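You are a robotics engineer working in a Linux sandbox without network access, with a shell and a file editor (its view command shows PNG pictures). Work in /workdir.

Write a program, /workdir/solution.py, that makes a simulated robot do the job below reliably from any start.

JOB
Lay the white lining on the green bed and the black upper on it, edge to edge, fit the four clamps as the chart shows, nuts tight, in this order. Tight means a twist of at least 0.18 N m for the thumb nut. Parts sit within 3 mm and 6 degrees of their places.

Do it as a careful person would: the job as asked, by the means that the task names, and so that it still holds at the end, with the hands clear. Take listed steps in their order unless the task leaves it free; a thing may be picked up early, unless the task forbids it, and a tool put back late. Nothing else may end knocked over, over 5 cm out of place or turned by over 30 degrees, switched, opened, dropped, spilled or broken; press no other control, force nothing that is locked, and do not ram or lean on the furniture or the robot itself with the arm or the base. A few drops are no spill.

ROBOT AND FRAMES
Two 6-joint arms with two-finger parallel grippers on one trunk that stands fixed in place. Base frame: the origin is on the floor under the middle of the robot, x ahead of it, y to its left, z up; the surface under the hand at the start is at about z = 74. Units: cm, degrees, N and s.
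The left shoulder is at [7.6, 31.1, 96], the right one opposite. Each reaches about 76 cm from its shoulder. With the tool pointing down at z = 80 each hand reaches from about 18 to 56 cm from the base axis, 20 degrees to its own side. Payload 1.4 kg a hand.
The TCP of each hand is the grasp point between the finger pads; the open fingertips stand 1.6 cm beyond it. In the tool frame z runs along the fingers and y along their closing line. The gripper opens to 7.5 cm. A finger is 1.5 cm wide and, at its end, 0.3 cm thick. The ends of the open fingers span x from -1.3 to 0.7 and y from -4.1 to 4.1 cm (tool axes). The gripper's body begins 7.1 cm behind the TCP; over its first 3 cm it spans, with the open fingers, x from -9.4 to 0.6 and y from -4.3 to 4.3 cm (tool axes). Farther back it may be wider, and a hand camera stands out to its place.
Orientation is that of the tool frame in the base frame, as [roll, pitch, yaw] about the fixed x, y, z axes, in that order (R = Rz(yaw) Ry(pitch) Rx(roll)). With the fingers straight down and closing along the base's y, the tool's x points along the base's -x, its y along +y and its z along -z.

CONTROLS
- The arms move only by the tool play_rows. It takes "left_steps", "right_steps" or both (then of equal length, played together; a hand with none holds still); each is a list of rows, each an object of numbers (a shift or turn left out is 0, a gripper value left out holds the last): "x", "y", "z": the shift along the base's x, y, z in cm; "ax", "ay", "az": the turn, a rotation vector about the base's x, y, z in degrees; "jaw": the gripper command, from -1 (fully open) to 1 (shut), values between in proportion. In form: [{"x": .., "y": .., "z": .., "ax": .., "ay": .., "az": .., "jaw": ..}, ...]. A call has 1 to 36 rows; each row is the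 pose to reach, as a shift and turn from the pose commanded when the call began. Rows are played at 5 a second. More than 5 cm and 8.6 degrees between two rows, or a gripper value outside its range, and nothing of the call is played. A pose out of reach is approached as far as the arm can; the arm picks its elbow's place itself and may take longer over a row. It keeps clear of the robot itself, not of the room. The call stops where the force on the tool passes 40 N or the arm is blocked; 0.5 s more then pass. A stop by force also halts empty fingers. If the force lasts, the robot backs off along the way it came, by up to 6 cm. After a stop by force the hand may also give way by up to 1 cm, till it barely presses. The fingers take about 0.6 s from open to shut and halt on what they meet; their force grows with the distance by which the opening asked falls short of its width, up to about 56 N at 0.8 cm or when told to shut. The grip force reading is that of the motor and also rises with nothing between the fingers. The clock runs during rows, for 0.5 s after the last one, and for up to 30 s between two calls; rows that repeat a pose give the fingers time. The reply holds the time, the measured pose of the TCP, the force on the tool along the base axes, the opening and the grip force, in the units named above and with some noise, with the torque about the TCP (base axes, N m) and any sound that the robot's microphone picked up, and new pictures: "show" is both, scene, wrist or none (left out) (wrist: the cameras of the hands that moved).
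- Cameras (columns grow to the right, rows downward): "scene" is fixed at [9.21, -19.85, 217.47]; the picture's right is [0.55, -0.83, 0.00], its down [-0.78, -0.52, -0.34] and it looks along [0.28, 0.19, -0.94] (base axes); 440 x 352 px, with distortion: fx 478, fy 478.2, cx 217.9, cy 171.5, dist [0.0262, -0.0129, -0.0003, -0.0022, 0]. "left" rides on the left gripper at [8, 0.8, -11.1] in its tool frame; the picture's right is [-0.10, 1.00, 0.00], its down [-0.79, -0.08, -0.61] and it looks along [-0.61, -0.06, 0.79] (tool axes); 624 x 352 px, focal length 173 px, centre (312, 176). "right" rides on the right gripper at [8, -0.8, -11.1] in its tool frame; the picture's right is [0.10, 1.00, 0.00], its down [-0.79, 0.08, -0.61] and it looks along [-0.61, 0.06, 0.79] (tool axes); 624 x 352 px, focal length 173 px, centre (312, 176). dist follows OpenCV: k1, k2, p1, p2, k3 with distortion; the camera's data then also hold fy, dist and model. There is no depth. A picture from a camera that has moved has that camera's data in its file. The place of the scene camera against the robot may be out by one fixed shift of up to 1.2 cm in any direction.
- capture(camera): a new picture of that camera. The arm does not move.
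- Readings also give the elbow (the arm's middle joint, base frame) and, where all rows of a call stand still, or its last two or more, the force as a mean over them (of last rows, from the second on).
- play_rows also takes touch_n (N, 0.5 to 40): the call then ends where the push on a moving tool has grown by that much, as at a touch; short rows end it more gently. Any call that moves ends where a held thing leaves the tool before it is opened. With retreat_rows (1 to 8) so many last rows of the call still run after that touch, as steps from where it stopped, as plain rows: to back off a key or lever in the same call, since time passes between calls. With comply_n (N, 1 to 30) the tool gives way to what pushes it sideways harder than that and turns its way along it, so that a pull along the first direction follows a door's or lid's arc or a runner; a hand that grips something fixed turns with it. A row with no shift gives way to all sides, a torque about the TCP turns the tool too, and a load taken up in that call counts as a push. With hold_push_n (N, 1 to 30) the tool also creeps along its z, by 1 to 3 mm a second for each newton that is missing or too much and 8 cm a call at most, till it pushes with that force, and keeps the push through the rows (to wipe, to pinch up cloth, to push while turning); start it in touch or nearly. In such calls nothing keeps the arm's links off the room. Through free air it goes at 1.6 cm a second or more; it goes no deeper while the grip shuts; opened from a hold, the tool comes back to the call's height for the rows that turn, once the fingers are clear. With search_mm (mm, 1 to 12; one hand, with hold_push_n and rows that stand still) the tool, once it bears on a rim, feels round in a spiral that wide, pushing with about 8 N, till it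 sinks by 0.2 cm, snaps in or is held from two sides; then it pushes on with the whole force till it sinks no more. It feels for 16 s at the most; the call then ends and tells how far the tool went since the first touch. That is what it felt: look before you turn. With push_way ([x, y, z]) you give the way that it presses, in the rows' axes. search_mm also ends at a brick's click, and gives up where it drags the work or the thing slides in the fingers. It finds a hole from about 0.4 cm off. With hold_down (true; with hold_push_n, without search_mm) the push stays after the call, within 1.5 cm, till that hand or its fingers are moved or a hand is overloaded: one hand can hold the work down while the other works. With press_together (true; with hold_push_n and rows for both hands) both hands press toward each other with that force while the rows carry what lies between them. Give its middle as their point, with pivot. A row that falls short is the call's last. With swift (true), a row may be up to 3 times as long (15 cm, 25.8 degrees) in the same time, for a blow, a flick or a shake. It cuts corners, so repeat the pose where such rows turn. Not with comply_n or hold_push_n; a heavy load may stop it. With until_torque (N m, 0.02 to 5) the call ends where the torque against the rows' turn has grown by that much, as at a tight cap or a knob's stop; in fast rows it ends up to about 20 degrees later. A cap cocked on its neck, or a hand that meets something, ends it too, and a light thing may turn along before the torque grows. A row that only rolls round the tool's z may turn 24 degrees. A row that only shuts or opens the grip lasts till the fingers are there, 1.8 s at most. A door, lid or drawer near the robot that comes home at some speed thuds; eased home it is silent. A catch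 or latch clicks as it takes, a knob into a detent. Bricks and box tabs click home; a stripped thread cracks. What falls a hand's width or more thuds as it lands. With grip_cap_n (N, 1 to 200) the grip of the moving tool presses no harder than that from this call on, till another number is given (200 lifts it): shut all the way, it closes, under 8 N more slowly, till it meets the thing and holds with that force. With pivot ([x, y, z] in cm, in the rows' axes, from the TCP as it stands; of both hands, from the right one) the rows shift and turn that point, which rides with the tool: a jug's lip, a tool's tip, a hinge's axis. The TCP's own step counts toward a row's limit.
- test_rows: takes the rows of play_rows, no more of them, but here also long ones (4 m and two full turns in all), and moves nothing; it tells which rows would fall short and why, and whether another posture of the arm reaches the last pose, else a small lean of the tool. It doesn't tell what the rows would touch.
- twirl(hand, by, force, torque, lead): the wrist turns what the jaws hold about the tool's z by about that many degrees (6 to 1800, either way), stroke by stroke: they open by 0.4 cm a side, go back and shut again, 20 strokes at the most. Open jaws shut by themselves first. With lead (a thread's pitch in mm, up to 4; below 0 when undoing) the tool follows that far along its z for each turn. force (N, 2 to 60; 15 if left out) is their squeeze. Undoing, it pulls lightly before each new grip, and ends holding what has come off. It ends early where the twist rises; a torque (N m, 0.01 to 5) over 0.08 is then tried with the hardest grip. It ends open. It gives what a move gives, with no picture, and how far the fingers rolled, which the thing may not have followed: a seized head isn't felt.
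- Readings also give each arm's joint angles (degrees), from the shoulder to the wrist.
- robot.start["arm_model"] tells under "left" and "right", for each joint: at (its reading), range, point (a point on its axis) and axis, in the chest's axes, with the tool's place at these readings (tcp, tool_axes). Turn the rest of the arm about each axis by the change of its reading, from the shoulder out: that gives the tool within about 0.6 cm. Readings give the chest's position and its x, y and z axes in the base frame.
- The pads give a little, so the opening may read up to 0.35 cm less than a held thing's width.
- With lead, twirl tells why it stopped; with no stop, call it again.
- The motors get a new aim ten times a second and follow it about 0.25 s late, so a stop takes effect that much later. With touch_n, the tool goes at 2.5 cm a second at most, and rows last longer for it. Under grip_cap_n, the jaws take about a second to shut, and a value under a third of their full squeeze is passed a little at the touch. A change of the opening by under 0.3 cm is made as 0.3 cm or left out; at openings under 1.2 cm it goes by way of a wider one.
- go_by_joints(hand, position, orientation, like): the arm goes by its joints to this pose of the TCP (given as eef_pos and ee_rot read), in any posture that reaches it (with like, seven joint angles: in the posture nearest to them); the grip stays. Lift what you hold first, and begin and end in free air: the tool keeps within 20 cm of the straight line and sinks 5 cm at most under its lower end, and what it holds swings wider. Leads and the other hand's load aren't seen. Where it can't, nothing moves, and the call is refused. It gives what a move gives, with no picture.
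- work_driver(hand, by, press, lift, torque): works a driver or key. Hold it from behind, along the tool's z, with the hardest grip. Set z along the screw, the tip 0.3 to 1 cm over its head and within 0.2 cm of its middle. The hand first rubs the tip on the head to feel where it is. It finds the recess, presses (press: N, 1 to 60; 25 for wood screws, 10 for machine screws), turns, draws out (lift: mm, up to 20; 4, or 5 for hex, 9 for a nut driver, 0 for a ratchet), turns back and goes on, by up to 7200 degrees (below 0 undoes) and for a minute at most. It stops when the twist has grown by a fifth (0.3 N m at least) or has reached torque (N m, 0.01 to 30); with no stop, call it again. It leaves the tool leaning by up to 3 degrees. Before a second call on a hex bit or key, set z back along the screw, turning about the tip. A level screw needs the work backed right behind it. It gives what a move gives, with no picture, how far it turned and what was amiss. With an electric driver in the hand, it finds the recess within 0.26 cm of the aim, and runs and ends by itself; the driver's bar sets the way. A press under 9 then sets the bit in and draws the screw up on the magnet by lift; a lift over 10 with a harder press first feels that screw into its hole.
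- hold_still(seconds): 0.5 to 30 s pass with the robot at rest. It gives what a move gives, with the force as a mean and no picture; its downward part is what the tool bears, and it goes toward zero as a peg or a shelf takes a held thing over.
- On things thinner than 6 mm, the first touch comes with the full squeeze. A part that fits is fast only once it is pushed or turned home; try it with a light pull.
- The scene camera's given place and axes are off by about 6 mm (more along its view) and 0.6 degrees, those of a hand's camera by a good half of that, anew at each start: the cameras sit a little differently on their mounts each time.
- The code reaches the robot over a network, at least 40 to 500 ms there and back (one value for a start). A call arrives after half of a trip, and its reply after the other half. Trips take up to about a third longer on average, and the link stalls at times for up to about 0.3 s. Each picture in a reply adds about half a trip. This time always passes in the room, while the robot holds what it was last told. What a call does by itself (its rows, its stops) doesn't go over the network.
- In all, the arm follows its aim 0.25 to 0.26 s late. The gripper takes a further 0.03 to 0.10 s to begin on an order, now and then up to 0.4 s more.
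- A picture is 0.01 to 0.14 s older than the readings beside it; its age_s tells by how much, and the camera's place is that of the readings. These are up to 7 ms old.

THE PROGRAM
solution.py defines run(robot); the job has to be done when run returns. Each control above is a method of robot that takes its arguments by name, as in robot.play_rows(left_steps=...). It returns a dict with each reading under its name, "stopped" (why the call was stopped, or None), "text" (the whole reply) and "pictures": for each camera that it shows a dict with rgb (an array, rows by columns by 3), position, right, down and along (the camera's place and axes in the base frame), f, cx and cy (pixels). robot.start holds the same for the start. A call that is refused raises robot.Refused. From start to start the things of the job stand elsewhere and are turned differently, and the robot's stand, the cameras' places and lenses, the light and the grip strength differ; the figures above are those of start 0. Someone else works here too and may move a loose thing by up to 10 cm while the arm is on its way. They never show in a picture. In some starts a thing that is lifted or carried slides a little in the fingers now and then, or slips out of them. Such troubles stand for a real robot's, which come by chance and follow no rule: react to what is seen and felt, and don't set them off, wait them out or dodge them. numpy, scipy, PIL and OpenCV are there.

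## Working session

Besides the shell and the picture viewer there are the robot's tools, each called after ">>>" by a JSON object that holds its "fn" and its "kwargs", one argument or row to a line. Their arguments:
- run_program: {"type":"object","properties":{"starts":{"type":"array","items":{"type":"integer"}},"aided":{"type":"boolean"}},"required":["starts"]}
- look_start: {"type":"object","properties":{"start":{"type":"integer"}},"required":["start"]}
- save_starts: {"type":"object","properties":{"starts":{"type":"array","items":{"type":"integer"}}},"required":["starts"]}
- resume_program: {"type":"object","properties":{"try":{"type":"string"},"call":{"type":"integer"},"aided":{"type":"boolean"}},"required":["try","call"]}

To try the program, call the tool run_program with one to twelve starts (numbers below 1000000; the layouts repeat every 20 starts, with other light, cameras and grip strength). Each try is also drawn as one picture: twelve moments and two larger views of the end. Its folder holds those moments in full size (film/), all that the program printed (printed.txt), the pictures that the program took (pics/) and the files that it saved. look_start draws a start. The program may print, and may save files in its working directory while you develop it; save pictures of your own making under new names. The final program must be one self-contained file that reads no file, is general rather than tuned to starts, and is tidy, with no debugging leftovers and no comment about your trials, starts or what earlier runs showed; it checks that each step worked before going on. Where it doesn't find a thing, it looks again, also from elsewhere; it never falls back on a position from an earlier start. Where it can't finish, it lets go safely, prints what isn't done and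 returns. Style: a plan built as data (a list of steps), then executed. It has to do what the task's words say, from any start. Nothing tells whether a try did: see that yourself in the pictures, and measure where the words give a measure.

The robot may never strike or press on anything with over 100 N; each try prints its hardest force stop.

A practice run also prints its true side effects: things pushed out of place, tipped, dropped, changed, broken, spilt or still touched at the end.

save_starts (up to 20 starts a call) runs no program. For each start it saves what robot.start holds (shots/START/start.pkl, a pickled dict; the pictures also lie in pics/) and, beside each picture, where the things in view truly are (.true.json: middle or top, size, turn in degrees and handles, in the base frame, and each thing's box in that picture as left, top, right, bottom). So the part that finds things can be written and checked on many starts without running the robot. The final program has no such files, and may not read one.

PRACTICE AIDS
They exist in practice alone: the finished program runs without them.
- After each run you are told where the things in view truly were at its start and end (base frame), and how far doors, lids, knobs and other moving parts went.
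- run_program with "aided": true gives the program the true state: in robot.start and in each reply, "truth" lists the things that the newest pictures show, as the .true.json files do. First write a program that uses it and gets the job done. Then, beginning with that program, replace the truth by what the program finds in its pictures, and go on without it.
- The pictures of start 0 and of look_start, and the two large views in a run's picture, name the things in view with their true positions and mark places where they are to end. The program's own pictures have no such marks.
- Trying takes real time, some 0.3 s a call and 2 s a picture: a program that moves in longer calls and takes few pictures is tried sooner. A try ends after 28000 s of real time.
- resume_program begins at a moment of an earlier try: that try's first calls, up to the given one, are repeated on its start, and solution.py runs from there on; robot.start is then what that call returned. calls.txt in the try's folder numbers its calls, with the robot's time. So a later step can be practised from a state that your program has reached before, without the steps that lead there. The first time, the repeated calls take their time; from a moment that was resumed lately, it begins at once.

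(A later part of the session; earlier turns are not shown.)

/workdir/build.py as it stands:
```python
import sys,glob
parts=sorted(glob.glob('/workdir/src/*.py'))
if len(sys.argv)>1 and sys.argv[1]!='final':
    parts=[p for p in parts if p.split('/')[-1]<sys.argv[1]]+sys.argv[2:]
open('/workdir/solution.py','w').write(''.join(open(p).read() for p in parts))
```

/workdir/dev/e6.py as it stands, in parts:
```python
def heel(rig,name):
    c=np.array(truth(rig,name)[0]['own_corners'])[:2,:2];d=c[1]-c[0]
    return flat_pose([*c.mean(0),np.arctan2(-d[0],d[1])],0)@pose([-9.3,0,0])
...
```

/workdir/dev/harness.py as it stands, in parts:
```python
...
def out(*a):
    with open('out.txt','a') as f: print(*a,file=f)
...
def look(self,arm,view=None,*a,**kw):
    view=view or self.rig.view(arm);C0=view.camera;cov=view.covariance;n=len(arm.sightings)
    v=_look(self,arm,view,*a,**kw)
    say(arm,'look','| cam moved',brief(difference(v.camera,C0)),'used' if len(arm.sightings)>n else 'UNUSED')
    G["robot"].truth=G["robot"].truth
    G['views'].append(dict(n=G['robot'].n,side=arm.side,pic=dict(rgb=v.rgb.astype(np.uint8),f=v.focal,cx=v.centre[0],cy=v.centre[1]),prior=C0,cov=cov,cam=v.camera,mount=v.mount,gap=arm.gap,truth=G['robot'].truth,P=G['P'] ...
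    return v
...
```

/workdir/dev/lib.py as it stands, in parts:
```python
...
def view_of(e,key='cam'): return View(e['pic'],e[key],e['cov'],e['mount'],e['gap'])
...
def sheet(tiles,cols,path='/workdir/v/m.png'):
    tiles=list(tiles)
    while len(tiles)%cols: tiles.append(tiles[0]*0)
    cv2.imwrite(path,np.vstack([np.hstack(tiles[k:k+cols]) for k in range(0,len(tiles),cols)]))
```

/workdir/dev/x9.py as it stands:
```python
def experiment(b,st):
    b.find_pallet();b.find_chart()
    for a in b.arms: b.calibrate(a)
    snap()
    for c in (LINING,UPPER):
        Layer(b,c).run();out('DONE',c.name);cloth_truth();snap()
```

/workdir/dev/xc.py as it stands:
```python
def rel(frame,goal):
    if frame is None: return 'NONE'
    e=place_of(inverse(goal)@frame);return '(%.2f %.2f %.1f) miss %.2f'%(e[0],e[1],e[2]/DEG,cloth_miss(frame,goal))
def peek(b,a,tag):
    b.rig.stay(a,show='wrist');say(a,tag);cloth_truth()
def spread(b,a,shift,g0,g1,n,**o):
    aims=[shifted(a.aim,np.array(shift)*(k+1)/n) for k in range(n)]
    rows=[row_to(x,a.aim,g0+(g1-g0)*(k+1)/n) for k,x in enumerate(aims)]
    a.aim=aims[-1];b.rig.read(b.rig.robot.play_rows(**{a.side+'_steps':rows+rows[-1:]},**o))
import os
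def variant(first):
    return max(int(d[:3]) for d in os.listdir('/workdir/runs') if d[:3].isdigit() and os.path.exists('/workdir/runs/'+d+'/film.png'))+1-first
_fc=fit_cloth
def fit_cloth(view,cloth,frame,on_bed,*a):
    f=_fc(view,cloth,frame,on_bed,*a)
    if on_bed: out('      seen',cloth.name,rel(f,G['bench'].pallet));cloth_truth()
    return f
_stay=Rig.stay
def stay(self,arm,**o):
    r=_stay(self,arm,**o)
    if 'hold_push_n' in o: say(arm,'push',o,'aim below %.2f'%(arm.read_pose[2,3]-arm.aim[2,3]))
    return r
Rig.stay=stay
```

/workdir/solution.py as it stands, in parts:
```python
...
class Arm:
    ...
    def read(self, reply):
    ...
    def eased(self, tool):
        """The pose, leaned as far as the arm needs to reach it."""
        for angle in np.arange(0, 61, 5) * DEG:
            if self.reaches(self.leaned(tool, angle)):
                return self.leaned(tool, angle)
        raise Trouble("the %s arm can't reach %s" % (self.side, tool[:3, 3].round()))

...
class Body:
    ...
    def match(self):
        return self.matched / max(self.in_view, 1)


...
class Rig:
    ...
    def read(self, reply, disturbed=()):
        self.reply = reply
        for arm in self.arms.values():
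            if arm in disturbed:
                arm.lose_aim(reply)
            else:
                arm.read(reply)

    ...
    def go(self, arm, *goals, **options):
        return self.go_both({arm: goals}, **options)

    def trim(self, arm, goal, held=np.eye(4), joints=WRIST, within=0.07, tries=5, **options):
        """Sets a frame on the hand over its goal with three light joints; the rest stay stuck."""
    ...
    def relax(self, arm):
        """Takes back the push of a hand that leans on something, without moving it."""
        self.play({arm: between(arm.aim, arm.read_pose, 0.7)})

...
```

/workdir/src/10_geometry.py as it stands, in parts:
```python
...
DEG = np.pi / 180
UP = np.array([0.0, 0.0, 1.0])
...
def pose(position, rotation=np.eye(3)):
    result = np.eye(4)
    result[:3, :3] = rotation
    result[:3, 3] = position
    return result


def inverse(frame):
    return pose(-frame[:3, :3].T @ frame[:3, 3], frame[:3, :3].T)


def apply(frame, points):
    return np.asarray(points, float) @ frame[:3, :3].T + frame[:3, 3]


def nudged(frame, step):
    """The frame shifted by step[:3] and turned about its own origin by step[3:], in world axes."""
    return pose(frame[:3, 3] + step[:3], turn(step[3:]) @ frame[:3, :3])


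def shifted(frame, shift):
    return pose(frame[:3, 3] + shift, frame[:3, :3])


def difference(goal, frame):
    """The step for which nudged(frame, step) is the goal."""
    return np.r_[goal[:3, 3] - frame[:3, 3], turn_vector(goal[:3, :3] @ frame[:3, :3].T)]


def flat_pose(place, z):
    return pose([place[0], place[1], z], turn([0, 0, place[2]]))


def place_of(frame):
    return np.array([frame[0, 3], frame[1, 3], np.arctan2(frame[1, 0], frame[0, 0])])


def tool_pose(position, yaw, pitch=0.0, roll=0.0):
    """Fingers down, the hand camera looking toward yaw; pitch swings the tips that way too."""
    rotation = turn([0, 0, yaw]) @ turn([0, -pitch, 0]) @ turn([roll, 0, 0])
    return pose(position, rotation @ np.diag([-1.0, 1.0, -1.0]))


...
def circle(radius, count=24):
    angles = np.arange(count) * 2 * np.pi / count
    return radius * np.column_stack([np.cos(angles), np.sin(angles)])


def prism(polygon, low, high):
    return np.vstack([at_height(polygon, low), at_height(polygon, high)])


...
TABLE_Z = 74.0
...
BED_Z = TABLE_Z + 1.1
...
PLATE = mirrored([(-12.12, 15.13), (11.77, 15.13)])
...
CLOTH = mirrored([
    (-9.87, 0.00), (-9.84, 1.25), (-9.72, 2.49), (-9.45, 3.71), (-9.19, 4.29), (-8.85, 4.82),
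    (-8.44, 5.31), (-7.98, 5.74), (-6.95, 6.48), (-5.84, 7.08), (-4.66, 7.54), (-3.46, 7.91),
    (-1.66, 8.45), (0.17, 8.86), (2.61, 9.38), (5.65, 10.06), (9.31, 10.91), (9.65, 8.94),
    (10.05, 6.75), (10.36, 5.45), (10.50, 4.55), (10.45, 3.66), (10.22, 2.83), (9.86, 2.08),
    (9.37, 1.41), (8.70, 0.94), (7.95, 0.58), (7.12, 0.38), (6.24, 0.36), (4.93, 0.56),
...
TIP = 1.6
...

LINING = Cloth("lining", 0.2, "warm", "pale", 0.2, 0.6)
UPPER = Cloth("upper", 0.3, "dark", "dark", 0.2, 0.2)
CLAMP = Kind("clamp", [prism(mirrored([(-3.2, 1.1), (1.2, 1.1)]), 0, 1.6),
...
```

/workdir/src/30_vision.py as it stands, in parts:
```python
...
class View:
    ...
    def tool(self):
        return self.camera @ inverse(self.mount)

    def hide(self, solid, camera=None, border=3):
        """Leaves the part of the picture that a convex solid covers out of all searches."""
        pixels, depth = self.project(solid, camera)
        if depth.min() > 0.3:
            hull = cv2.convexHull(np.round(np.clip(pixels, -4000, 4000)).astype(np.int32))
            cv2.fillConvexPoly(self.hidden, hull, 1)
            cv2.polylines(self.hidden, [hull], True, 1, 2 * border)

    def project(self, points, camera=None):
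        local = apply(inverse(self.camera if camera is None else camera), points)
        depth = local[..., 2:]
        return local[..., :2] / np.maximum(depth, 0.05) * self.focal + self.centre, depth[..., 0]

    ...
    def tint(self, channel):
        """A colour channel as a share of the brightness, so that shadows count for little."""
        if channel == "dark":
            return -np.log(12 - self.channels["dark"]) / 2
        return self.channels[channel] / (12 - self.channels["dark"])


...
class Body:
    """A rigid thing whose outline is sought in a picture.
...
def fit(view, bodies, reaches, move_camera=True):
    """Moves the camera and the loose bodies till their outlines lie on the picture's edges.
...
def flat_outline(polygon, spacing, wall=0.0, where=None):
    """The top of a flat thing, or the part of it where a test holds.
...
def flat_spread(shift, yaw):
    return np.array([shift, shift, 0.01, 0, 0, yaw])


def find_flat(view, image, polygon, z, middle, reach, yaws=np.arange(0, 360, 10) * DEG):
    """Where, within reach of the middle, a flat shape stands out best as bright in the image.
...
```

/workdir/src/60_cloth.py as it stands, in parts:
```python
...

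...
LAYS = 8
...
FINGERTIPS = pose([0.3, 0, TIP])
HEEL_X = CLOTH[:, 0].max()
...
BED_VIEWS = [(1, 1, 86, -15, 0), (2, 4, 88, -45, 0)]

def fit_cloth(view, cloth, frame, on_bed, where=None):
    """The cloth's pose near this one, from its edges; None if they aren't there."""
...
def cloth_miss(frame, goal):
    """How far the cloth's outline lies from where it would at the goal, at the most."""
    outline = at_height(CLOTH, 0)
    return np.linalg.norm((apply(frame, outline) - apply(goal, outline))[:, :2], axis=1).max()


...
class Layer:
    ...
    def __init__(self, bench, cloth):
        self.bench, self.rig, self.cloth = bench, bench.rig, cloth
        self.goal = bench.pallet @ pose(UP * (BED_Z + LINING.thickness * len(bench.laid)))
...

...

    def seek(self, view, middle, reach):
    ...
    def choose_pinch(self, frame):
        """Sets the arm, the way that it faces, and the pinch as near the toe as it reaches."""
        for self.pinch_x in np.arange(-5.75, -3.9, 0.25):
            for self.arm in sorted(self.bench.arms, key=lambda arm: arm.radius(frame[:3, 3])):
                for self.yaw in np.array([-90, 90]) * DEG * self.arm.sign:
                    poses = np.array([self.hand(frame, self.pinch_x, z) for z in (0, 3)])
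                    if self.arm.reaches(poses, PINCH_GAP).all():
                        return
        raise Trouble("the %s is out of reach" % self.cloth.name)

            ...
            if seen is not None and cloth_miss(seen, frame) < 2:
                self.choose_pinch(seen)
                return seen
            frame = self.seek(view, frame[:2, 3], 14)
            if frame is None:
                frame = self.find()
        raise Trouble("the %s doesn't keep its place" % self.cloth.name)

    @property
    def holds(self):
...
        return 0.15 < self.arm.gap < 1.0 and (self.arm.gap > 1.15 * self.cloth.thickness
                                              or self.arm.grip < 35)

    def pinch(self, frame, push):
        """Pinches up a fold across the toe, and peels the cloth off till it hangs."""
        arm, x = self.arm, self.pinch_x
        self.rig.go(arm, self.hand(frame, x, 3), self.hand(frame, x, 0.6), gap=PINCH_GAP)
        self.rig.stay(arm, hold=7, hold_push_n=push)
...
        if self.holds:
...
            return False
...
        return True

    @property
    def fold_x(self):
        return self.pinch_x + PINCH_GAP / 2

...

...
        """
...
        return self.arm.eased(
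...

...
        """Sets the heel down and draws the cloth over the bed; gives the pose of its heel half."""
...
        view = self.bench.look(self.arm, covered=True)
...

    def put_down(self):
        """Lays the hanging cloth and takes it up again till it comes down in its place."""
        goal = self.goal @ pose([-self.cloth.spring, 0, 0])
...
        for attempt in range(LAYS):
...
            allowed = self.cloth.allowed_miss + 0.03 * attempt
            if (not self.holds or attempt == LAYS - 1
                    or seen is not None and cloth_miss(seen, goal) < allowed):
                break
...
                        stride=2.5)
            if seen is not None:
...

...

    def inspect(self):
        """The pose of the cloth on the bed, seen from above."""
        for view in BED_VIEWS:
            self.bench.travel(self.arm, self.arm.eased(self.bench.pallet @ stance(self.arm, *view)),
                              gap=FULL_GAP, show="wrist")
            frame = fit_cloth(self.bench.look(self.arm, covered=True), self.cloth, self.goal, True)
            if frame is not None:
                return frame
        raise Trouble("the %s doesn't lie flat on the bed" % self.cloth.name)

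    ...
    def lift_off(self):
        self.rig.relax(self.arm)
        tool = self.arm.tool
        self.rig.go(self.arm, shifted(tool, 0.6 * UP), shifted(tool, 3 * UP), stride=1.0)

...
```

```bash
cd /workdir && python3 - <<'E'
p='src/60_cloth.py';s=open(p).read()
s=s.replace("PINCH_GAP = 4.0","PINCH_GAP = 4.5").replace("PINCH_PUSHES = (6, 8, 11, 14)","PINCH_PUSHES = (10, 12, 8, 14, 10, 12)")
s=s.replace("np.arange(-6.0, -3.9, 0.25)","np.arange(-5.75, -3.9, 0.25)")
s=s.replace('''        self.arm = self.yaw = self.pinch_x = None

    def hand(self, frame, x, z, tilt=0.0):
        """The tool with its fingertips over the middle line of a cloth, swung toward the heel."""
        tips = nudged(tool_pose([x, 0, z], self.yaw), [0, 0, 0, 0, -tilt * DEG, 0])
        return frame @ tips @ pose([0, 0, -TIP])
''','''        self.arm = self.yaw = self.pinch_x = self.pinch_y = None

    def hand(self, frame, x, z, tilt=0.0, y=0.0, twist=0.0):
        """The tool with its fingertips over this point of a cloth, swung toward the heel."""
        tips = nudged(tool_pose([x, y, z], self.yaw), [0, 0, 0, 0, -tilt * DEG, 0])
        return frame @ nudged(tips, [0, 0, 0, 0, 0, twist]) @ inverse(FINGERTIPS)
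''')
i=s.index("    @property\n    def holds(self):");j=s.index("    def inspect(self):")
s=s[:i]+'''    @property
    def holds(self):
        """Whether the fingers have a soft fold between them: not nothing, nor a hard tuft."""
        return 0.15 < self.arm.gap < 1.0 and (self.arm.gap > 1.15 * self.cloth.thickness
                                              or self.arm.grip < 35)

    def pinch(self, frame, push):
        """Pinches up a fold across the toe, and peels the cloth off till it hangs."""
        arm, x = self.arm, self.pinch_x
        self.rig.go(arm, self.hand(frame, x, 3), self.hand(frame, x, 0.6), gap=PINCH_GAP)
        self.rig.stay(arm, hold=7, hold_push_n=push)
        self.pinch_y = (inverse(frame) @ arm.tool @ FINGERTIPS)[1, 3]
        self.rig.stay(arm, hold=0, hold_push_n=push, gap=0)
        if self.holds:
            self.rig.go(arm, self.hand(frame, x, 2), self.hand(frame, x + 1, 4, 5), stride=1.5)
        if not self.holds:
            self.let_go(PINCH_GAP)
            return False
        self.rig.go(arm, self.hand(frame, x + 5, 10, 20), self.drawn(frame, np.zeros(3), 0))
        return True

    @property
    def fold_x(self):
        return self.pinch_x + PINCH_GAP / 2

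    def drawn(self, frame, correction, stage):
        """The tool at a stage of laying the cloth, from hanging free (0) to lying (the last).

        The correction shifts the whole way along the cloth, shifts the heel's landing across it,
        and twists the hand.
        """
        fold, length = self.fold_x, HEEL_X - self.fold_x
        x, z, tilt, heel_share = [
            (HEEL_X - 0.3, length + 2.5, 35, 1), (HEEL_X - 0.3, length + 1.2, 35, 1),
            (HEEL_X - 0.3, length - 1, 35, 1), (6, length - 4, 32, 0.7),
            (1.5, length - 6, 30, 0.3), (fold + 0.7, 3.5, 25, 0)][stage]
        along, across, twist = correction
        return self.arm.eased(
            self.hand(frame, x + along, z, tilt, self.pinch_y + heel_share * across, twist))

    def draw_down(self, goal, correction):
        """Sets the heel down and draws the cloth over the bed; gives the pose of its heel half."""
        stages = [self.drawn(goal, correction, stage) for stage in range(1, 6)]
        self.rig.go(self.arm, stages[0], hold=2)
        self.rig.trim(self.arm, stages[0] @ FINGERTIPS, FINGERTIPS, within=0.12, tries=1, hold=2)
        self.rig.go(self.arm, *stages[1:], stride=1.2, show="wrist")
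        view = self.bench.look(self.arm, covered=True)
        return fit_cloth(view, self.cloth, self.goal, True, lambda points: points[:, 0] > 1)

    def put_down(self):
        """Lays the hanging cloth and takes it up again till it comes down in its place."""
        goal = self.goal @ pose([-self.cloth.spring, 0, 0])
        for layer in self.bench.laid:
            goal = nudged(goal, difference(layer, self.goal) * [0.5, 0.5, 0, 0, 0, 0.5])
        correction = np.array([0, 0, -USUAL_TWIST])
        self.rig.go(self.arm, self.drawn(goal, correction, 0))
        for attempt in range(LAYS):
            seen = self.draw_down(goal, correction)
            allowed = self.cloth.allowed_miss + 0.03 * attempt
            if (not self.holds or attempt == LAYS - 1
                    or seen is not None and cloth_miss(seen, goal) < allowed):
                break
            self.rig.go(self.arm, *(self.drawn(goal, correction, stage) for stage in (4, 3, 2)),
                        stride=2.5)
            if seen is not None:
                miss = place_of(inverse(goal @ HEEL_HALF) @ seen @ HEEL_HALF)
                correction -= miss * (0.9 if attempt < 2 else 0.6)
        self.let_go(1.5)

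    def let_go(self, gap):
        self.rig.relax(self.arm)
        self.rig.stay(self.arm, hold=2, gap=gap)
        self.rig.go(self.arm, shifted(self.arm.tool, 3 * UP), stride=1.0)

'''+s[j:]
s=s.replace("BED_VIEWS =","HEEL_HALF = pose([6, 0, 0])\nUSUAL_TWIST = -3 * DEG\nBED_VIEWS =")
s=s.replace('''        self.rig.relax(self.arm)
        self.rig.stay(self.arm, hold=2, gap=gap)''','''        self.rig.stay(self.arm, hold=2, gap=gap)''')
s=s.replace('''        if not self.holds:
            self.let_go(PINCH_GAP)''','''        if not self.holds:
            self.rig.relax(arm)
            self.let_go(PINCH_GAP)''')
open(p,'w').write(s)
p='src/10_geometry.py';s=open(p).read()
s=s.replace('"pale", 0.3, 0.6)','"pale", 0.2, 0.6)').replace('"dark", 0.05, 0.2)','"dark", 0.2, 0.2)')
open(p,'w').write(s)
E
cat > dev/cl.sh <<'E'
#!/bin/bash
# compact cloth log of a run; T=1 shows truth lines
awk -v T=${T:-0} '/look/{t=$1" "$2; next} /seen/{printf "%s %s\n",t,$0; keep=0; next} /DONE/{keep=1;print;next} /SNAP/{next} /TRUE/{sub(/\[7[0-9.]+ .*top/," top");if(T||keep)print; next} /capture/{next} /push [lr]/{if($0~/gap.: 0/){match($0,/gap [0-9.]+ [0-9.]+/);g=substr($0,RSTART,RLENGTH);match($0,/push_n.: [0-9]+/);print $1,"PINCH",$5,g,substr($0,RSTART+9,RLENGTH-9)};next} {print}' $1/out.txt | cut -c1-${W:-170} | sed 's/  */ /g'
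E
python3 build.py 70 dev/harness.py dev/xc.py dev/x9.py && python3 -m py_compile solution.py
```

```text
(no output)
```

>>> {"fn": "run_program", "kwargs": {
  "starts": [2,3,19,4],
  "aided": true
}}

```text
start 2: the program ran to its end; ended at 404 s after 229 calls; force stops 0; side effects: none; picture: runs/046_start2/film.png
truly, at the start (base frame, cm): junior lining middle [40.2, 21.0, 74.1], its own corners [[48.5, 10.1, 74.1], [48.5, 31.9, 74.1], [30.4, 25.8, 74.1], [30.4, 16.2, 74.1]], 100% lying open; junior upper middle [40.2, -42.0, 74.2], its own corners [[48.5, -52.9, 74.2], [48.5, -31.1, 74.2], [30.4, -37.2, 74.2], [30.4, -46.8, 74.2]], 100% lying open; finger clamp middle [59.7, -0.6, 74.8], turned -104.0 degrees; finger clamp middle [53.9, 18.8, 74.8], turned 162.0 degrees; finger clamp middle [74.8, 23.6, 74.8], turned 68.0 degrees; finger clamp middle [58.4, 11.9, 74.8], turned 11.0 degrees; thumb nut middle [69.1, -46.5, 74.7], turned 69.0 degrees; thumb nut middle [55.6, -29.5, 74.7], turned -82.0 degrees; thumb nut middle [54.4, -52.5, 74.7], turned 59.0 degrees; thumb nut middle [59.7, -22.3, 74.7], turned -123.0 degrees
truly, at the end (base frame, cm): junior lining middle [43.6, -10.4, 75.2], its own corners [[52.1, -21.0, 75.2], [51.9, 0.3, 75.2], [33.9, -5.8, 75.8], [34.0, -15.0, 75.2]], 100% lying open; junior upper middle [39.9, -43.1, 74.2], its own corners [[47.0, -54.8, 74.2], [49.0, -33.0, 74.2], [31.4, -37.4, 74.2], [29.8, -46.6, 74.2]], 100% lying open; finger clamp middle [59.7, -0.6, 74.8], turned -104.0 degrees; finger clamp middle [53.9, 18.8, 74.8], turned 162.0 degrees; finger clamp middle [74.8, 23.6, 74.8], turned 68.0 degrees; finger clamp middle [58.4, 11.9, 74.8], turned 11.0 degrees; thumb nut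 middle [69.1, -46.5, 74.7], turned 69.0 degrees; thumb nut middle [55.6, -29.5, 74.7], turned -82.0 degrees; thumb nut middle [54.4, -52.5, 74.7], turned 59.0 degrees; thumb nut middle [59.7, -22.3, 74.7], turned -123.0 degrees; chart middle [75.2, -8.7, 87.3], turned -89.0 degrees

start 3: the program ran to its end; ended at 546 s after 312 calls; force stops 0; side effects: none; picture: runs/046_start3/film.png
truly, at the start (base frame, cm): junior lining middle [40.2, 31.0, 74.1], its own corners [[48.5, 20.1, 74.1], [48.5, 41.9, 74.1], [30.4, 35.8, 74.1], [30.4, 26.2, 74.1]], 100% lying open; junior upper middle [40.2, -32.0, 74.2], its own corners [[48.5, -42.9, 74.2], [48.5, -21.1, 74.2], [30.4, -27.2, 74.2], [30.4, -36.8, 74.2]], 100% lying open; finger clamp middle [58.0, 8.2, 74.8], turned 61.0 degrees; finger clamp middle [52.8, 32.3, 74.8], turned 101.0 degrees; finger clamp middle [76.4, 34.3, 74.8], turned -61.0 degrees; finger clamp middle [62.8, 34.7, 74.8], turned -92.0 degrees; thumb nut middle [38.6, -46.8, 74.7], turned -60.0 degrees; thumb nut middle [58.1, -18.2, 74.7], turned -63.0 degrees; thumb nut middle [59.8, -31.9, 74.7], turned -108.0 degrees; thumb nut middle [54.5, -37.0, 74.7], turned 166.0 degrees; left insole middle [39.3, -53.7, 75.2], turned -90.0 degrees; side pad middle [54.5, -53.5, 74.4], turned -90.0 degrees
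truly, at the end (base frame, cm): junior lining middle [43.5, -0.4, 75.2], its own corners [[51.9, -11.1, 75.2], [51.6, 10.7, 75.2], [33.7, 4.1, 75.2], [33.9, -5.1, 75.2]], 100% lying open; junior upper middle [43.6, -0.7, 75.5], its own corners [[52.0, -11.6, 75.5], [51.5, 10.5, 75.5], [33.8, 3.7, 75.5], [33.9, -5.4, 75.5]], 100% lying open; finger clamp middle [58.0, 8.2, 74.8], turned 61.0 degrees; finger clamp middle [52.8, 32.3, 74.8], turned 101.0 degrees; finger clamp middle [76.4, 34.3, 74.8], turned -61.0 degrees; finger clamp middle [62.8, 34.7, 74.8], turned -92.0 degrees; thumb nut middle [38.6, -46.8, 74.7], turned -60.0 degrees; thumb nut middle [58.1, -18.2, 74.7], turned -63.0 degrees; thumb nut middle [59.8, -31.9, 74.7], turned -108.0 degrees; thumb nut middle [54.5, -37.0, 74.7], turned 166.0 degrees; chart middle [73.5, 6.0, 87.3], turned -85.0 degrees
The upper may be more than 3 mm from its place.

start 19: the program ran to its end; ended at 322 s after 206 calls; force stops 0; side effects: none; picture: runs/046_start19/film.png
truly, at the start (base frame, cm): junior lining middle [30.2, 36.0, 74.1], its own corners [[38.5, 25.1, 74.1], [38.5, 46.9, 74.1], [20.4, 40.8, 74.1], [20.4, 31.2, 74.1]], 100% lying open; junior upper middle [30.2, -27.0, 74.2], its own corners [[38.5, -37.9, 74.2], [38.5, -16.1, 74.2], [20.4, -22.2, 74.2], [20.4, -31.8, 74.2]], 100% lying open; finger clamp middle [43.6, 27.4, 74.8], turned -140.0 degrees; finger clamp middle [66.9, 32.5, 74.8], turned 85.0 degrees; finger clamp middle [53.2, 32.0, 74.8], turned 73.0 degrees; finger clamp middle [49.8, 16.8, 74.8], turned -129.0 degrees; thumb nut middle [53.4, -37.0, 74.7], turned -170.0 degrees; thumb nut middle [50.0, -4.0, 74.7], turned -149.0 degrees; thumb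 nut middle [43.2, -23.2, 74.7], turned 151.0 degrees; thumb nut middle [49.3, -18.6, 74.7], turned -90.0 degrees; left insole middle [29.3, -48.7, 75.2], turned -90.0 degrees; chart middle [66.0, 1.7, 87.3], turned -85.0 degrees; insole rest middle [29.3, -48.7, 74.5], turned -90.0 degrees; side pad middle [44.5, -48.5, 74.4], turned -90.0 degrees
truly, at the end (base frame, cm): junior lining middle [33.5, 4.6, 75.2], its own corners [[41.6, -6.5, 75.2], [41.7, 15.6, 75.2], [23.8, 9.1, 75.4], [23.8, 0.0, 75.3]], 100% lying open; junior upper middle [28.1, -31.3, 74.2], its own corners [[26.9, -45.0, 74.2], [41.5, -28.1, 74.2], [24.7, -21.8, 74.2], [18.1, -28.1, 74.2]], 100% lying open; finger clamp middle [43.6, 27.4, 74.8], turned -140.0 degrees; finger clamp middle [66.9, 32.5, 74.8], turned 85.0 degrees; finger clamp middle [53.2, 32.0, 74.8], turned 73.0 degrees; finger clamp middle [49.8, 16.8, 74.8], turned -129.0 degrees; thumb nut middle [53.4, -37.0, 74.7], turned -170.0 degrees; thumb nut middle [50.0, -4.0, 74.7], turned -149.0 degrees; thumb nut middle [43.2, -23.2, 74.7], turned 151.0 degrees; thumb nut middle [49.3, -18.6, 74.7], turned -90.0 degrees; left insole middle [29.3, -48.7, 75.2], turned -90.0 degrees; insole rest middle [29.3, -48.7, 74.5], turned -90.0 degrees; side pad middle [44.5, -48.5, 74.4], turned -90.0 degrees; chart middle [66.0, 1.7, 87.3], turned -85.0 degrees; ball pad middle [44.5, -54.0, 74.4], turned -90.0 degrees; left midsole middle [29.3, -58.5, 74.7], turned -90.0 degrees

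start 4: the program ran to its end; ended at 437 s after 208 calls; force stops 0; side effects: none; picture: runs/046_start4/film.png
truly, at the start (base frame, cm): junior lining middle [30.2, 21.0, 74.1], its own corners [[38.5, 10.1, 74.1], [38.5, 31.9, 74.1], [20.4, 25.8, 74.1], [20.4, 16.2, 74.1]], 100% lying open; junior upper middle [30.2, -42.0, 74.2], its own corners [[38.5, -52.9, 74.2], [38.5, -31.1, 74.2], [20.4, -37.2, 74.2], [20.4, -46.8, 74.2]], 100% lying open; finger clamp middle [50.9, 13.8, 74.8], turned -56.0 degrees; finger clamp middle [46.2, 6.6, 74.8], turned -24.0 degrees; finger clamp middle [49.3, -0.3, 74.8], turned 155.0 degrees; finger clamp middle [52.3, 25.5, 74.8], turned -8.0 degrees; thumb nut middle [53.3, -43.4, 74.7], turned -58.0 degrees; thumb nut middle [42.9, -50.1, 74.7], turned 81.0 degrees; thumb nut middle [45.1, -32.4, 74.7], turned -63.0 degrees; thumb nut middle [44.7, -44.1, 74.7], turned 134.0 degrees; chart middle [65.0, -13.7, 87.3], turned -91.0 degrees
truly, at the end (base frame, cm): junior lining middle [33.6, -10.5, 75.2], its own corners [[41.8, -21.4, 75.2], [42.0, 0.4, 75.2], [23.9, -5.8, 75.2], [23.9, -15.0, 75.2]], 100% lying open; junior upper middle [30.7, -42.5, 74.2], its own corners [[39.0, -53.5, 74.2], [38.6, -31.2, 74.2], [21.1, -38.2, 74.2], [21.0, -47.2, 74.3]], 100% lying open; finger clamp middle [50.9, 13.8, 74.8], turned -56.0 degrees; finger clamp middle [46.2, 6.6, 74.8], turned -24.0 degrees; finger clamp middle [49.3, -0.3, 74.8], turned 155.0 degrees; finger clamp middle [52.3, 25.5, 74.8], turned -8.0 degrees; thumb nut middle [53.3, -43.4, 74.7], turned -58.0 degrees; thumb nut middle [42.9, -50.1, 74.7], turned 81.0 degrees; thumb nut middle [45.1, -32.4, 74.7], turned -63.0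 degrees; thumb nut middle [44.7, -44.1, 74.7], turned 134.0 degrees; chart middle [65.0, -13.7, 87.3], turned -91.0 degrees; left insole middle [29.3, -63.7, 75.2], turned -90.0 degrees; side pad middle [44.5, -63.5, 74.4], turned -90.0 degrees; insole rest middle [29.3, -63.7, 74.5], turned -90.0 degrees
```

```bash
cd /workdir; for d in $(ls -d runs/* | tail -4); do echo $d; dev/cl.sh $d; done
```

```text
runs/046_start19
22 PINCH l gap 0.23 59.5 10
27 t86 seen lining (1.42 -0.61 -4.0) miss 2.52
30 t94 seen lining (0.01 -0.27 -0.2) miss 0.30
33 t101 seen lining (0.05 -0.38 -0.5) miss 0.48
46 t125 seen lining (-0.13 -1.08 1.8) miss 1.41
49 t129 seen lining (-0.10 -1.09 1.8) miss 1.40
57 t137 seen lining (-0.12 -0.37 0.5) miss 0.47
65 t144 seen lining (-0.00 0.13 -1.4) miss 0.37
73 t150 seen lining (-0.01 -0.03 2.4) miss 0.59
81 t156 seen lining (-0.13 0.18 -1.9) miss 0.56
91 t167 seen lining (-0.19 -0.02 0.3) miss 0.25
95 t172 seen lining (-0.08 -0.03 1.6) miss 0.45
103 t179 seen lining (-0.20 0.11 -1.2) miss 0.43
111 t185 seen lining (-0.17 0.07 -0.6) miss 0.30
119 t191 seen lining (-0.11 0.10 -0.6) miss 0.26
127 t198 seen lining (-0.12 0.05 0.4) miss 0.23
136 t208 seen lining (-0.24 0.04 -0.2) miss 0.28
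140 t213 seen lining (-0.29 0.05 -0.3) miss 0.35
148 t220 seen lining (-0.17 0.08 -0.5) miss 0.26
156 t226 seen lining (-0.17 0.08 -0.1) miss 0.20
164 t232 seen lining (-0.13 0.10 0.2) miss 0.21
172 t239 seen lining (-0.14 0.08 0.3) miss 0.24
180 t249 seen lining (-0.22 0.01 -0.3) miss 0.28
DONE lining
 TRUE lining [[-0.4, -0.1], [-0.3, 0.2], [-0.1, -0.2], [-0.1, 0.3]] top 75.8 open 1.0 c [-0.2 0.1]
186 PINCH r gap 0.46 6.2 10
Traceback (most recent call last):
 File "solution.py", line 1572, in run
 try: experiment(G['bench'],st)
 ~~~~~~~~~~^^^^^^^^^^^^^^^
 File "solution.py", line 1604, in experiment
 Layer(b,c).run();out('DONE',c.name);cloth_truth();snap()
 ~~~~~~~~~~~~~~^^
 File "solution.py", line 1486, in run
 if self.pinch(self.approach(), push):
 ~~~~~~~~~~~~~^^
 File "solution.py", line 1343, in approach
 raise Trouble("the %s doesn't keep its place" % self.cloth.name)
<run_path>.Trouble: the upper doesn't keep its place

END 206 t322 w693
runs/046_start2
22 PINCH l gap 0.28 13.0 10
28 t88 seen lining (0.73 -1.97 -10.6) miss 4.65
32 t98 seen lining (0.35 -1.91 -2.9) miss 2.56
36 t107 seen lining (-0.38 -1.95 -2.0) miss 2.40
40 t117 seen lining (0.38 -1.02 -1.0) miss 1.30
44 t127 seen lining (-0.20 -0.90 0.6) miss 1.03
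48 t137 seen lining (-0.12 -0.95 -0.7) miss 1.09
51 t145 seen lining (-0.27 -1.05 -0.1) miss 1.10
55 t155 seen lining (0.41 -1.64 0.9) miss 1.85
58 t162 seen lining (0.67 -1.17 -0.9) miss 1.57
75 t184 seen lining (1.21 -1.16 1.8) miss 1.99
79 t190 seen lining (1.81 -1.50 1.8) miss 2.64
87 t197 seen lining (0.97 -0.77 -1.4) miss 1.59
95 t205 seen lining (0.66 -0.24 -2.4) miss 1.28
103 t212 seen lining (0.50 -0.08 -2.6) miss 1.12
111 t218 seen lining (0.12 0.09 -4.3) miss 1.11
116 t226 seen lining (0.06 -0.20 -2.1) miss 0.71
119 t230 seen lining (0.56 -0.53 -2.2) miss 1.32
127 t237 seen lining (0.31 -0.42 -0.9) miss 0.75
134 t242 seen lining (0.08 -0.26 -0.2) miss 0.32
142 t250 seen lining (0.35 0.15 1.1) miss 0.66
150 t256 seen lining (0.37 0.10 1.1) miss 0.64
160 t267 seen lining (-0.22 -0.14 -1.2) miss 0.56
163 t272 seen lining (0.19 -0.41 -1.6) miss 0.84
171 t278 seen lining (0.24 -0.40 -1.3) miss 0.78
179 t285 seen lining (0.00 -0.24 0.5) miss 0.33
185 t289 seen lining (-0.04 -0.15 0.5) miss 0.25
188 t291 seen lining (-0.04 -0.13 0.8) miss 0.27
198 t303 seen lining (-0.03 -0.05 0.0) miss 0.06
DONE lining
 TRUE lining [[0.1, 0.4], [-0.1, -0.1], [-0.0, -0.1], [0.1, 0.3]] top 75.9 open 1.0 c [-0.1 0.1]
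204 PINCH r gap 0.34 50.8 10
Traceback (most recent call last):
 File "solution.py", line 1572, in run
 try: experiment(G['bench'],st)
 ~~~~~~~~~~^^^^^^^^^^^^^^^
 File "solution.py", line 1604, in experiment
 Layer(b,c).run();out('DONE',c.name);cloth_truth();snap()
 ~~~~~~~~~~~~~~^^
 File "solution.py", line 1486, in run
 if self.pinch(self.approach(), push):
 ~~~~~~~~~~~~~^^
 File "solution.py", line 1343, in approach
 raise Trouble("the %s doesn't keep its place" % self.cloth.name)
<run_path>.Trouble: the upper doesn't keep its place

END 229 t404 w870
runs/046_start3
22 PINCH l gap 0.26 43.5 10
28 t91 seen lining (1.37 0.48 8.5) miss 3.48
31 t100 seen lining (-0.16 -0.40 3.8) miss 1.11
34 t109 seen lining (-0.31 -0.50 0.9) miss 0.74
38 t120 seen lining (-0.26 -0.32 2.8) miss 0.90
42 t130 seen lining (-0.35 -0.54 0.6) miss 0.74
45 t139 seen lining (-0.20 -0.07 4.0) miss 1.14
60 t162 seen lining (-0.34 0.16 0.1) miss 0.41
63 t167 seen lining (-0.30 0.29 -0.7) miss 0.54
71 t175 seen lining (-0.23 0.08 -0.5) miss 0.32
79 t182 seen lining (-0.19 0.04 -0.4) miss 0.26
87 t192 seen lining (0.02 -0.16 0.2) miss 0.20
95 t200 seen lining (0.28 0.15 -0.1) miss 0.34
103 t211 seen lining (-0.11 0.21 -0.2) miss 0.28
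108 t218 seen lining (-0.06 0.29 -0.9) miss 0.44
116 t226 seen lining (-0.11 0.22 -0.8) miss 0.40
122 t232 seen lining (-0.05 0.11 -1.1) miss 0.31
125 t234 seen lining (-0.04 -0.17 0.8) miss 0.31
133 t243 seen lining (-0.13 -0.19 1.1) miss 0.43
143 t256 seen lining (-0.16 -0.17 0.9) miss 0.39
148 t263 seen lining (-0.13 -0.17 0.8) miss 0.36
156 t270 seen lining (-0.13 -0.17 0.8) miss 0.36
164 t278 seen lining (-0.12 -0.16 1.0) miss 0.38
168 t281 seen lining (-0.06 -0.08 0.5) miss 0.18
171 t288 seen lining (-0.09 -0.10 0.8) miss 0.27
DONE lining
 TRUE lining [[-0.2, 0.1], [-0.2, 0.1], [-0.1, -0.2], [-0.0, 0.2]] top 75.6 open 1.0 c [-0.1 -0. ]
177 PINCH r gap 0.34 47.3 10
193 PINCH r gap 0.73 6.7 12
206 PINCH r gap 0.42 13.0 8
212 t414 seen upper (1.25 -0.13 1.5) miss 1.54
216 t424 seen upper (0.05 -0.36 1.5) miss 0.62
220 t435 seen upper (-0.25 -0.18 0.0) miss 0.30
223 t443 seen upper (0.23 -0.37 -0.6) miss 0.58
226 t449 seen upper (0.30 -0.41 -0.8) miss 0.70
234 t456 seen upper (0.28 -0.41 -0.7) miss 0.67
242 t464 seen upper (0.24 -0.31 -0.5) miss 0.51
250 t472 seen upper (-0.25 0.14 0.2) miss 0.34
258 t480 seen upper (-0.03 0.04 0.0) miss 0.06
266 t492 seen upper (0.26 -0.32 0.2) miss 0.45
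271 t499 seen upper (0.33 -0.34 -0.1) miss 0.50
279 t506 seen upper (0.17 -0.20 -0.1) miss 0.29
282 t512 seen upper (-0.00 -0.18 -0.0) miss 0.18
286 t518 seen upper (0.16 -0.24 -0.1) miss 0.31
294 t526 seen upper (0.17 -0.23 -0.1) miss 0.31
298 t529 seen upper (0.16 -0.23 -0.1) miss 0.31
301 t532 seen upper (0.17 -0.24 -0.1) miss 0.31
309 t539 seen upper (0.16 -0.18 0.1) miss 0.25
312 t546 seen upper (0.00 -0.18 0.2) miss 0.21
DONE upper
 TRUE lining [[-0.1, 0.3], [-0.4, 0.3], [-0.2, -0.2], [-0.0, 0.2]] top 75.6 open 1.0 c [-0.2 0.1]
 TRUE upper [[-0.0, -0.2], [-0.5, 0.1], [-0.1, -0.6], [-0.0, -0.1]] top 76.3 open 1.0 c [-0.1 -0.2]
END 312 t546 w1172
runs/046_start4
22 PINCH l gap 0.23 60.6 10
28 t90 seen lining (1.65 -0.51 -3.9) miss 2.64
31 t100 seen lining (-0.62 -0.42 -0.4) miss 0.86
35 t110 seen lining (0.26 -0.19 -0.2) miss 0.37
38 t117 seen lining (0.81 -0.13 -1.2) miss 1.09
51 t139 seen lining (0.39 -1.29 -1.8) miss 1.74
54 t144 seen lining (0.32 -1.36 -1.4) miss 1.69
62 t154 seen lining (-0.09 -0.40 -1.4) miss 0.71
68 t159 seen lining (0.01 -0.22 -0.4) miss 0.30
71 t162 seen lining (0.10 -0.06 0.1) miss 0.13
75 t166 seen lining (0.34 0.02 -0.8) miss 0.50
85 t180 seen lining (-0.17 0.33 -2.3) miss 0.77
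88 t185 seen lining (-0.13 0.30 -2.2) miss 0.70
94 t190 seen lining (0.37 0.08 0.1) miss 0.41
102 t199 seen lining (-0.07 -0.07 1.9) miss 0.50
108 t205 seen lining (-0.19 0.09 -0.7) miss 0.33
116 t213 seen lining (-0.17 0.14 -1.1) miss 0.40
126 t226 seen lining (-0.13 -0.07 1.0) miss 0.33
130 t232 seen lining (-0.13 -0.05 1.0) miss 0.33
138 t239 seen lining (-0.12 -0.06 1.1) miss 0.34
146 t247 seen lining (-0.13 0.07 -0.1) miss 0.17
154 t255 seen lining (-0.13 0.06 -0.2) miss 0.17
159 t260 seen lining (-0.11 0.05 -0.1) miss 0.14
165 t269 seen lining (-0.07 -0.07 0.2) miss 0.14
DONE lining
 TRUE lining [[-0.2, -0.0], [-0.0, -0.0], [-0.0, -0.1], [-0.0, 0.3]] top 75.8 open 1.0 c [-0.1 -0. ]
171 PINCH r gap 0.3 60.1 10
Traceback (most recent call last):
 File "solution.py", line 1572, in run
 try: experiment(G['bench'],st)
 ~~~~~~~~~~^^^^^^^^^^^^^^^
 File "solution.py", line 1604, in experiment
 Layer(b,c).run();out('DONE',c.name);cloth_truth();snap()
 ~~~~~~~~~~~~~~^^
 File "solution.py", line 1486, in run
 if self.pinch(self.approach(), push):
 ~~~~~~~~~~~~~^^
 File "solution.py", line 1343, in approach
 raise Trouble("the %s doesn't keep its place" % self.cloth.name)
<run_path>.Trouble: the upper doesn't keep its place

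END 208 t436 w847
```

```bash
cd /workdir
cat > dev/t_app.py <<'E'
exec(open('/workdir/dev/lib.py').read())
T=[]
for r in ('046_start4','046_start2','046_start19'):
    V=pickle.load(open('/workdir/runs/%s/views.pkl'%r,'rb'))
    e=[e for e in V if e['side']=='right' and view_of(e).tool[2,3]<84][-1];v=view_of(e)
    t=[t for t in e['truth'] if 'upper' in t['name']][0];print(r,t['own_corners'],t['top_z'])
    v.hide(apply(e['pallet'],prism(PLATE,TABLE_Z,BED_Z)))
    pl=find_flat(v,v.tint('dark'),CLOTH,TABLE_Z,v.tool[:2,3],14)
    im=(255*(v.rgb[:,:,::-1]/255)**0.55).astype(np.uint8).copy()
    if pl is not None:
        b=Body(flat_pose(pl,TABLE_Z+0.3),flat_outline(CLOTH,0.4,0.3),'dark',flat_spread(3,0.2));fit(v,[b],(10,7,4,2.5),move_camera=False)
        print(pl,b.match,b.matched,b.in_view)
        for q in v.project(apply(b.frame,b.points))[0]: cv2.circle(im,tuple(int(k) for k in q),1,(0,255,255),-1)
    T.append(im)
sheet(T,2)
E
python3 dev/t_app.py; for r in 046_start4 046_start2 046_start19; do tail -42 runs/$r/calls2.txt | awk '{printf "%s:%s/%s ",$1,$8,$9}' | cut -c1-330; echo; done
```

```text
046_start4 [[39.0, -53.5, 74.2], [38.6, -31.2, 74.2], [21.1, -38.2, 74.2], [21.0, -47.2, 74.3]] 74.9
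[ 31.22 -42.88   0.  ] 0.39487179487179486 77 195
046_start2 [[47.0, -54.8, 74.2], [49.0, -33.0, 74.2], [31.4, -37.4, 74.2], [29.8, -46.6, 74.2]] 75.0
[ 39.12 -43.42   0.  ] 0.5166666666666667 93 180
046_start19 [[26.9, -45.0, 74.2], [41.5, -28.1, 74.2], [24.7, -21.8, 74.2], [18.1, -28.1, 74.2]] 75.3
[ 26.86 -30.58   5.59] 0.37158469945355194 68 183
167:7.50/0 168:4.50/0 169:4.50/0 170:4.50/0 171:0.30/60 172:0.30/60 173:4.54/0 174:4.54/0 175:7.50/0 176:7.50/0 177:7.50/0 178:7.50/0 179:7.50/0 180:4.50/0 181:7.50/0 182:7.50/0 183:7.50/0 184:7.50/0 185:7.50/0 186:4.50/0 187:7.50/0 188:7.50/0 189:7.50/0 190:7.50/0 191:7.50/0 192:4.50/0 193:7.50/0 194:7.50/0 195:7.50/0 196:7.50/

187:7.50/0 189:7.50/0 190:7.50/0 191:7.50/0 192:7.50/0 193:7.50/0 194:7.50/0 195:7.50/0 196:7.50/0 197:7.50/0 198:7.50/0 199:7.50/0 200:7.50/0 201:4.51/0 202:4.51/0 203:4.51/0 204:0.34/51 205:0.34/50 206:4.51/0 207:4.51/0 208:7.50/0 209:7.50/0 210:7.50/0 211:4.51/0 212:7.50/0 213:7.50/0 214:7.50/0 215:4.51/0 216:7.50/0 217:7.50/

163:7.51/0 165:7.51/0 166:7.51/0 167:7.51/0 168:7.51/0 169:7.51/0 170:7.51/0 171:7.51/0 173:7.51/0 174:7.51/0 175:7.51/0 176:7.51/0 177:7.51/0 178:7.51/0 179:7.51/0 180:7.51/0 181:7.51/0 182:7.51/0 183:4.49/0 184:4.49/0 185:4.49/0 186:0.46/6 187:0.26/60 188:0.26/60 189:4.52/0 190:4.52/0 191:7.51/0 192:7.51/0 193:4.49/0 194:7.51/
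```

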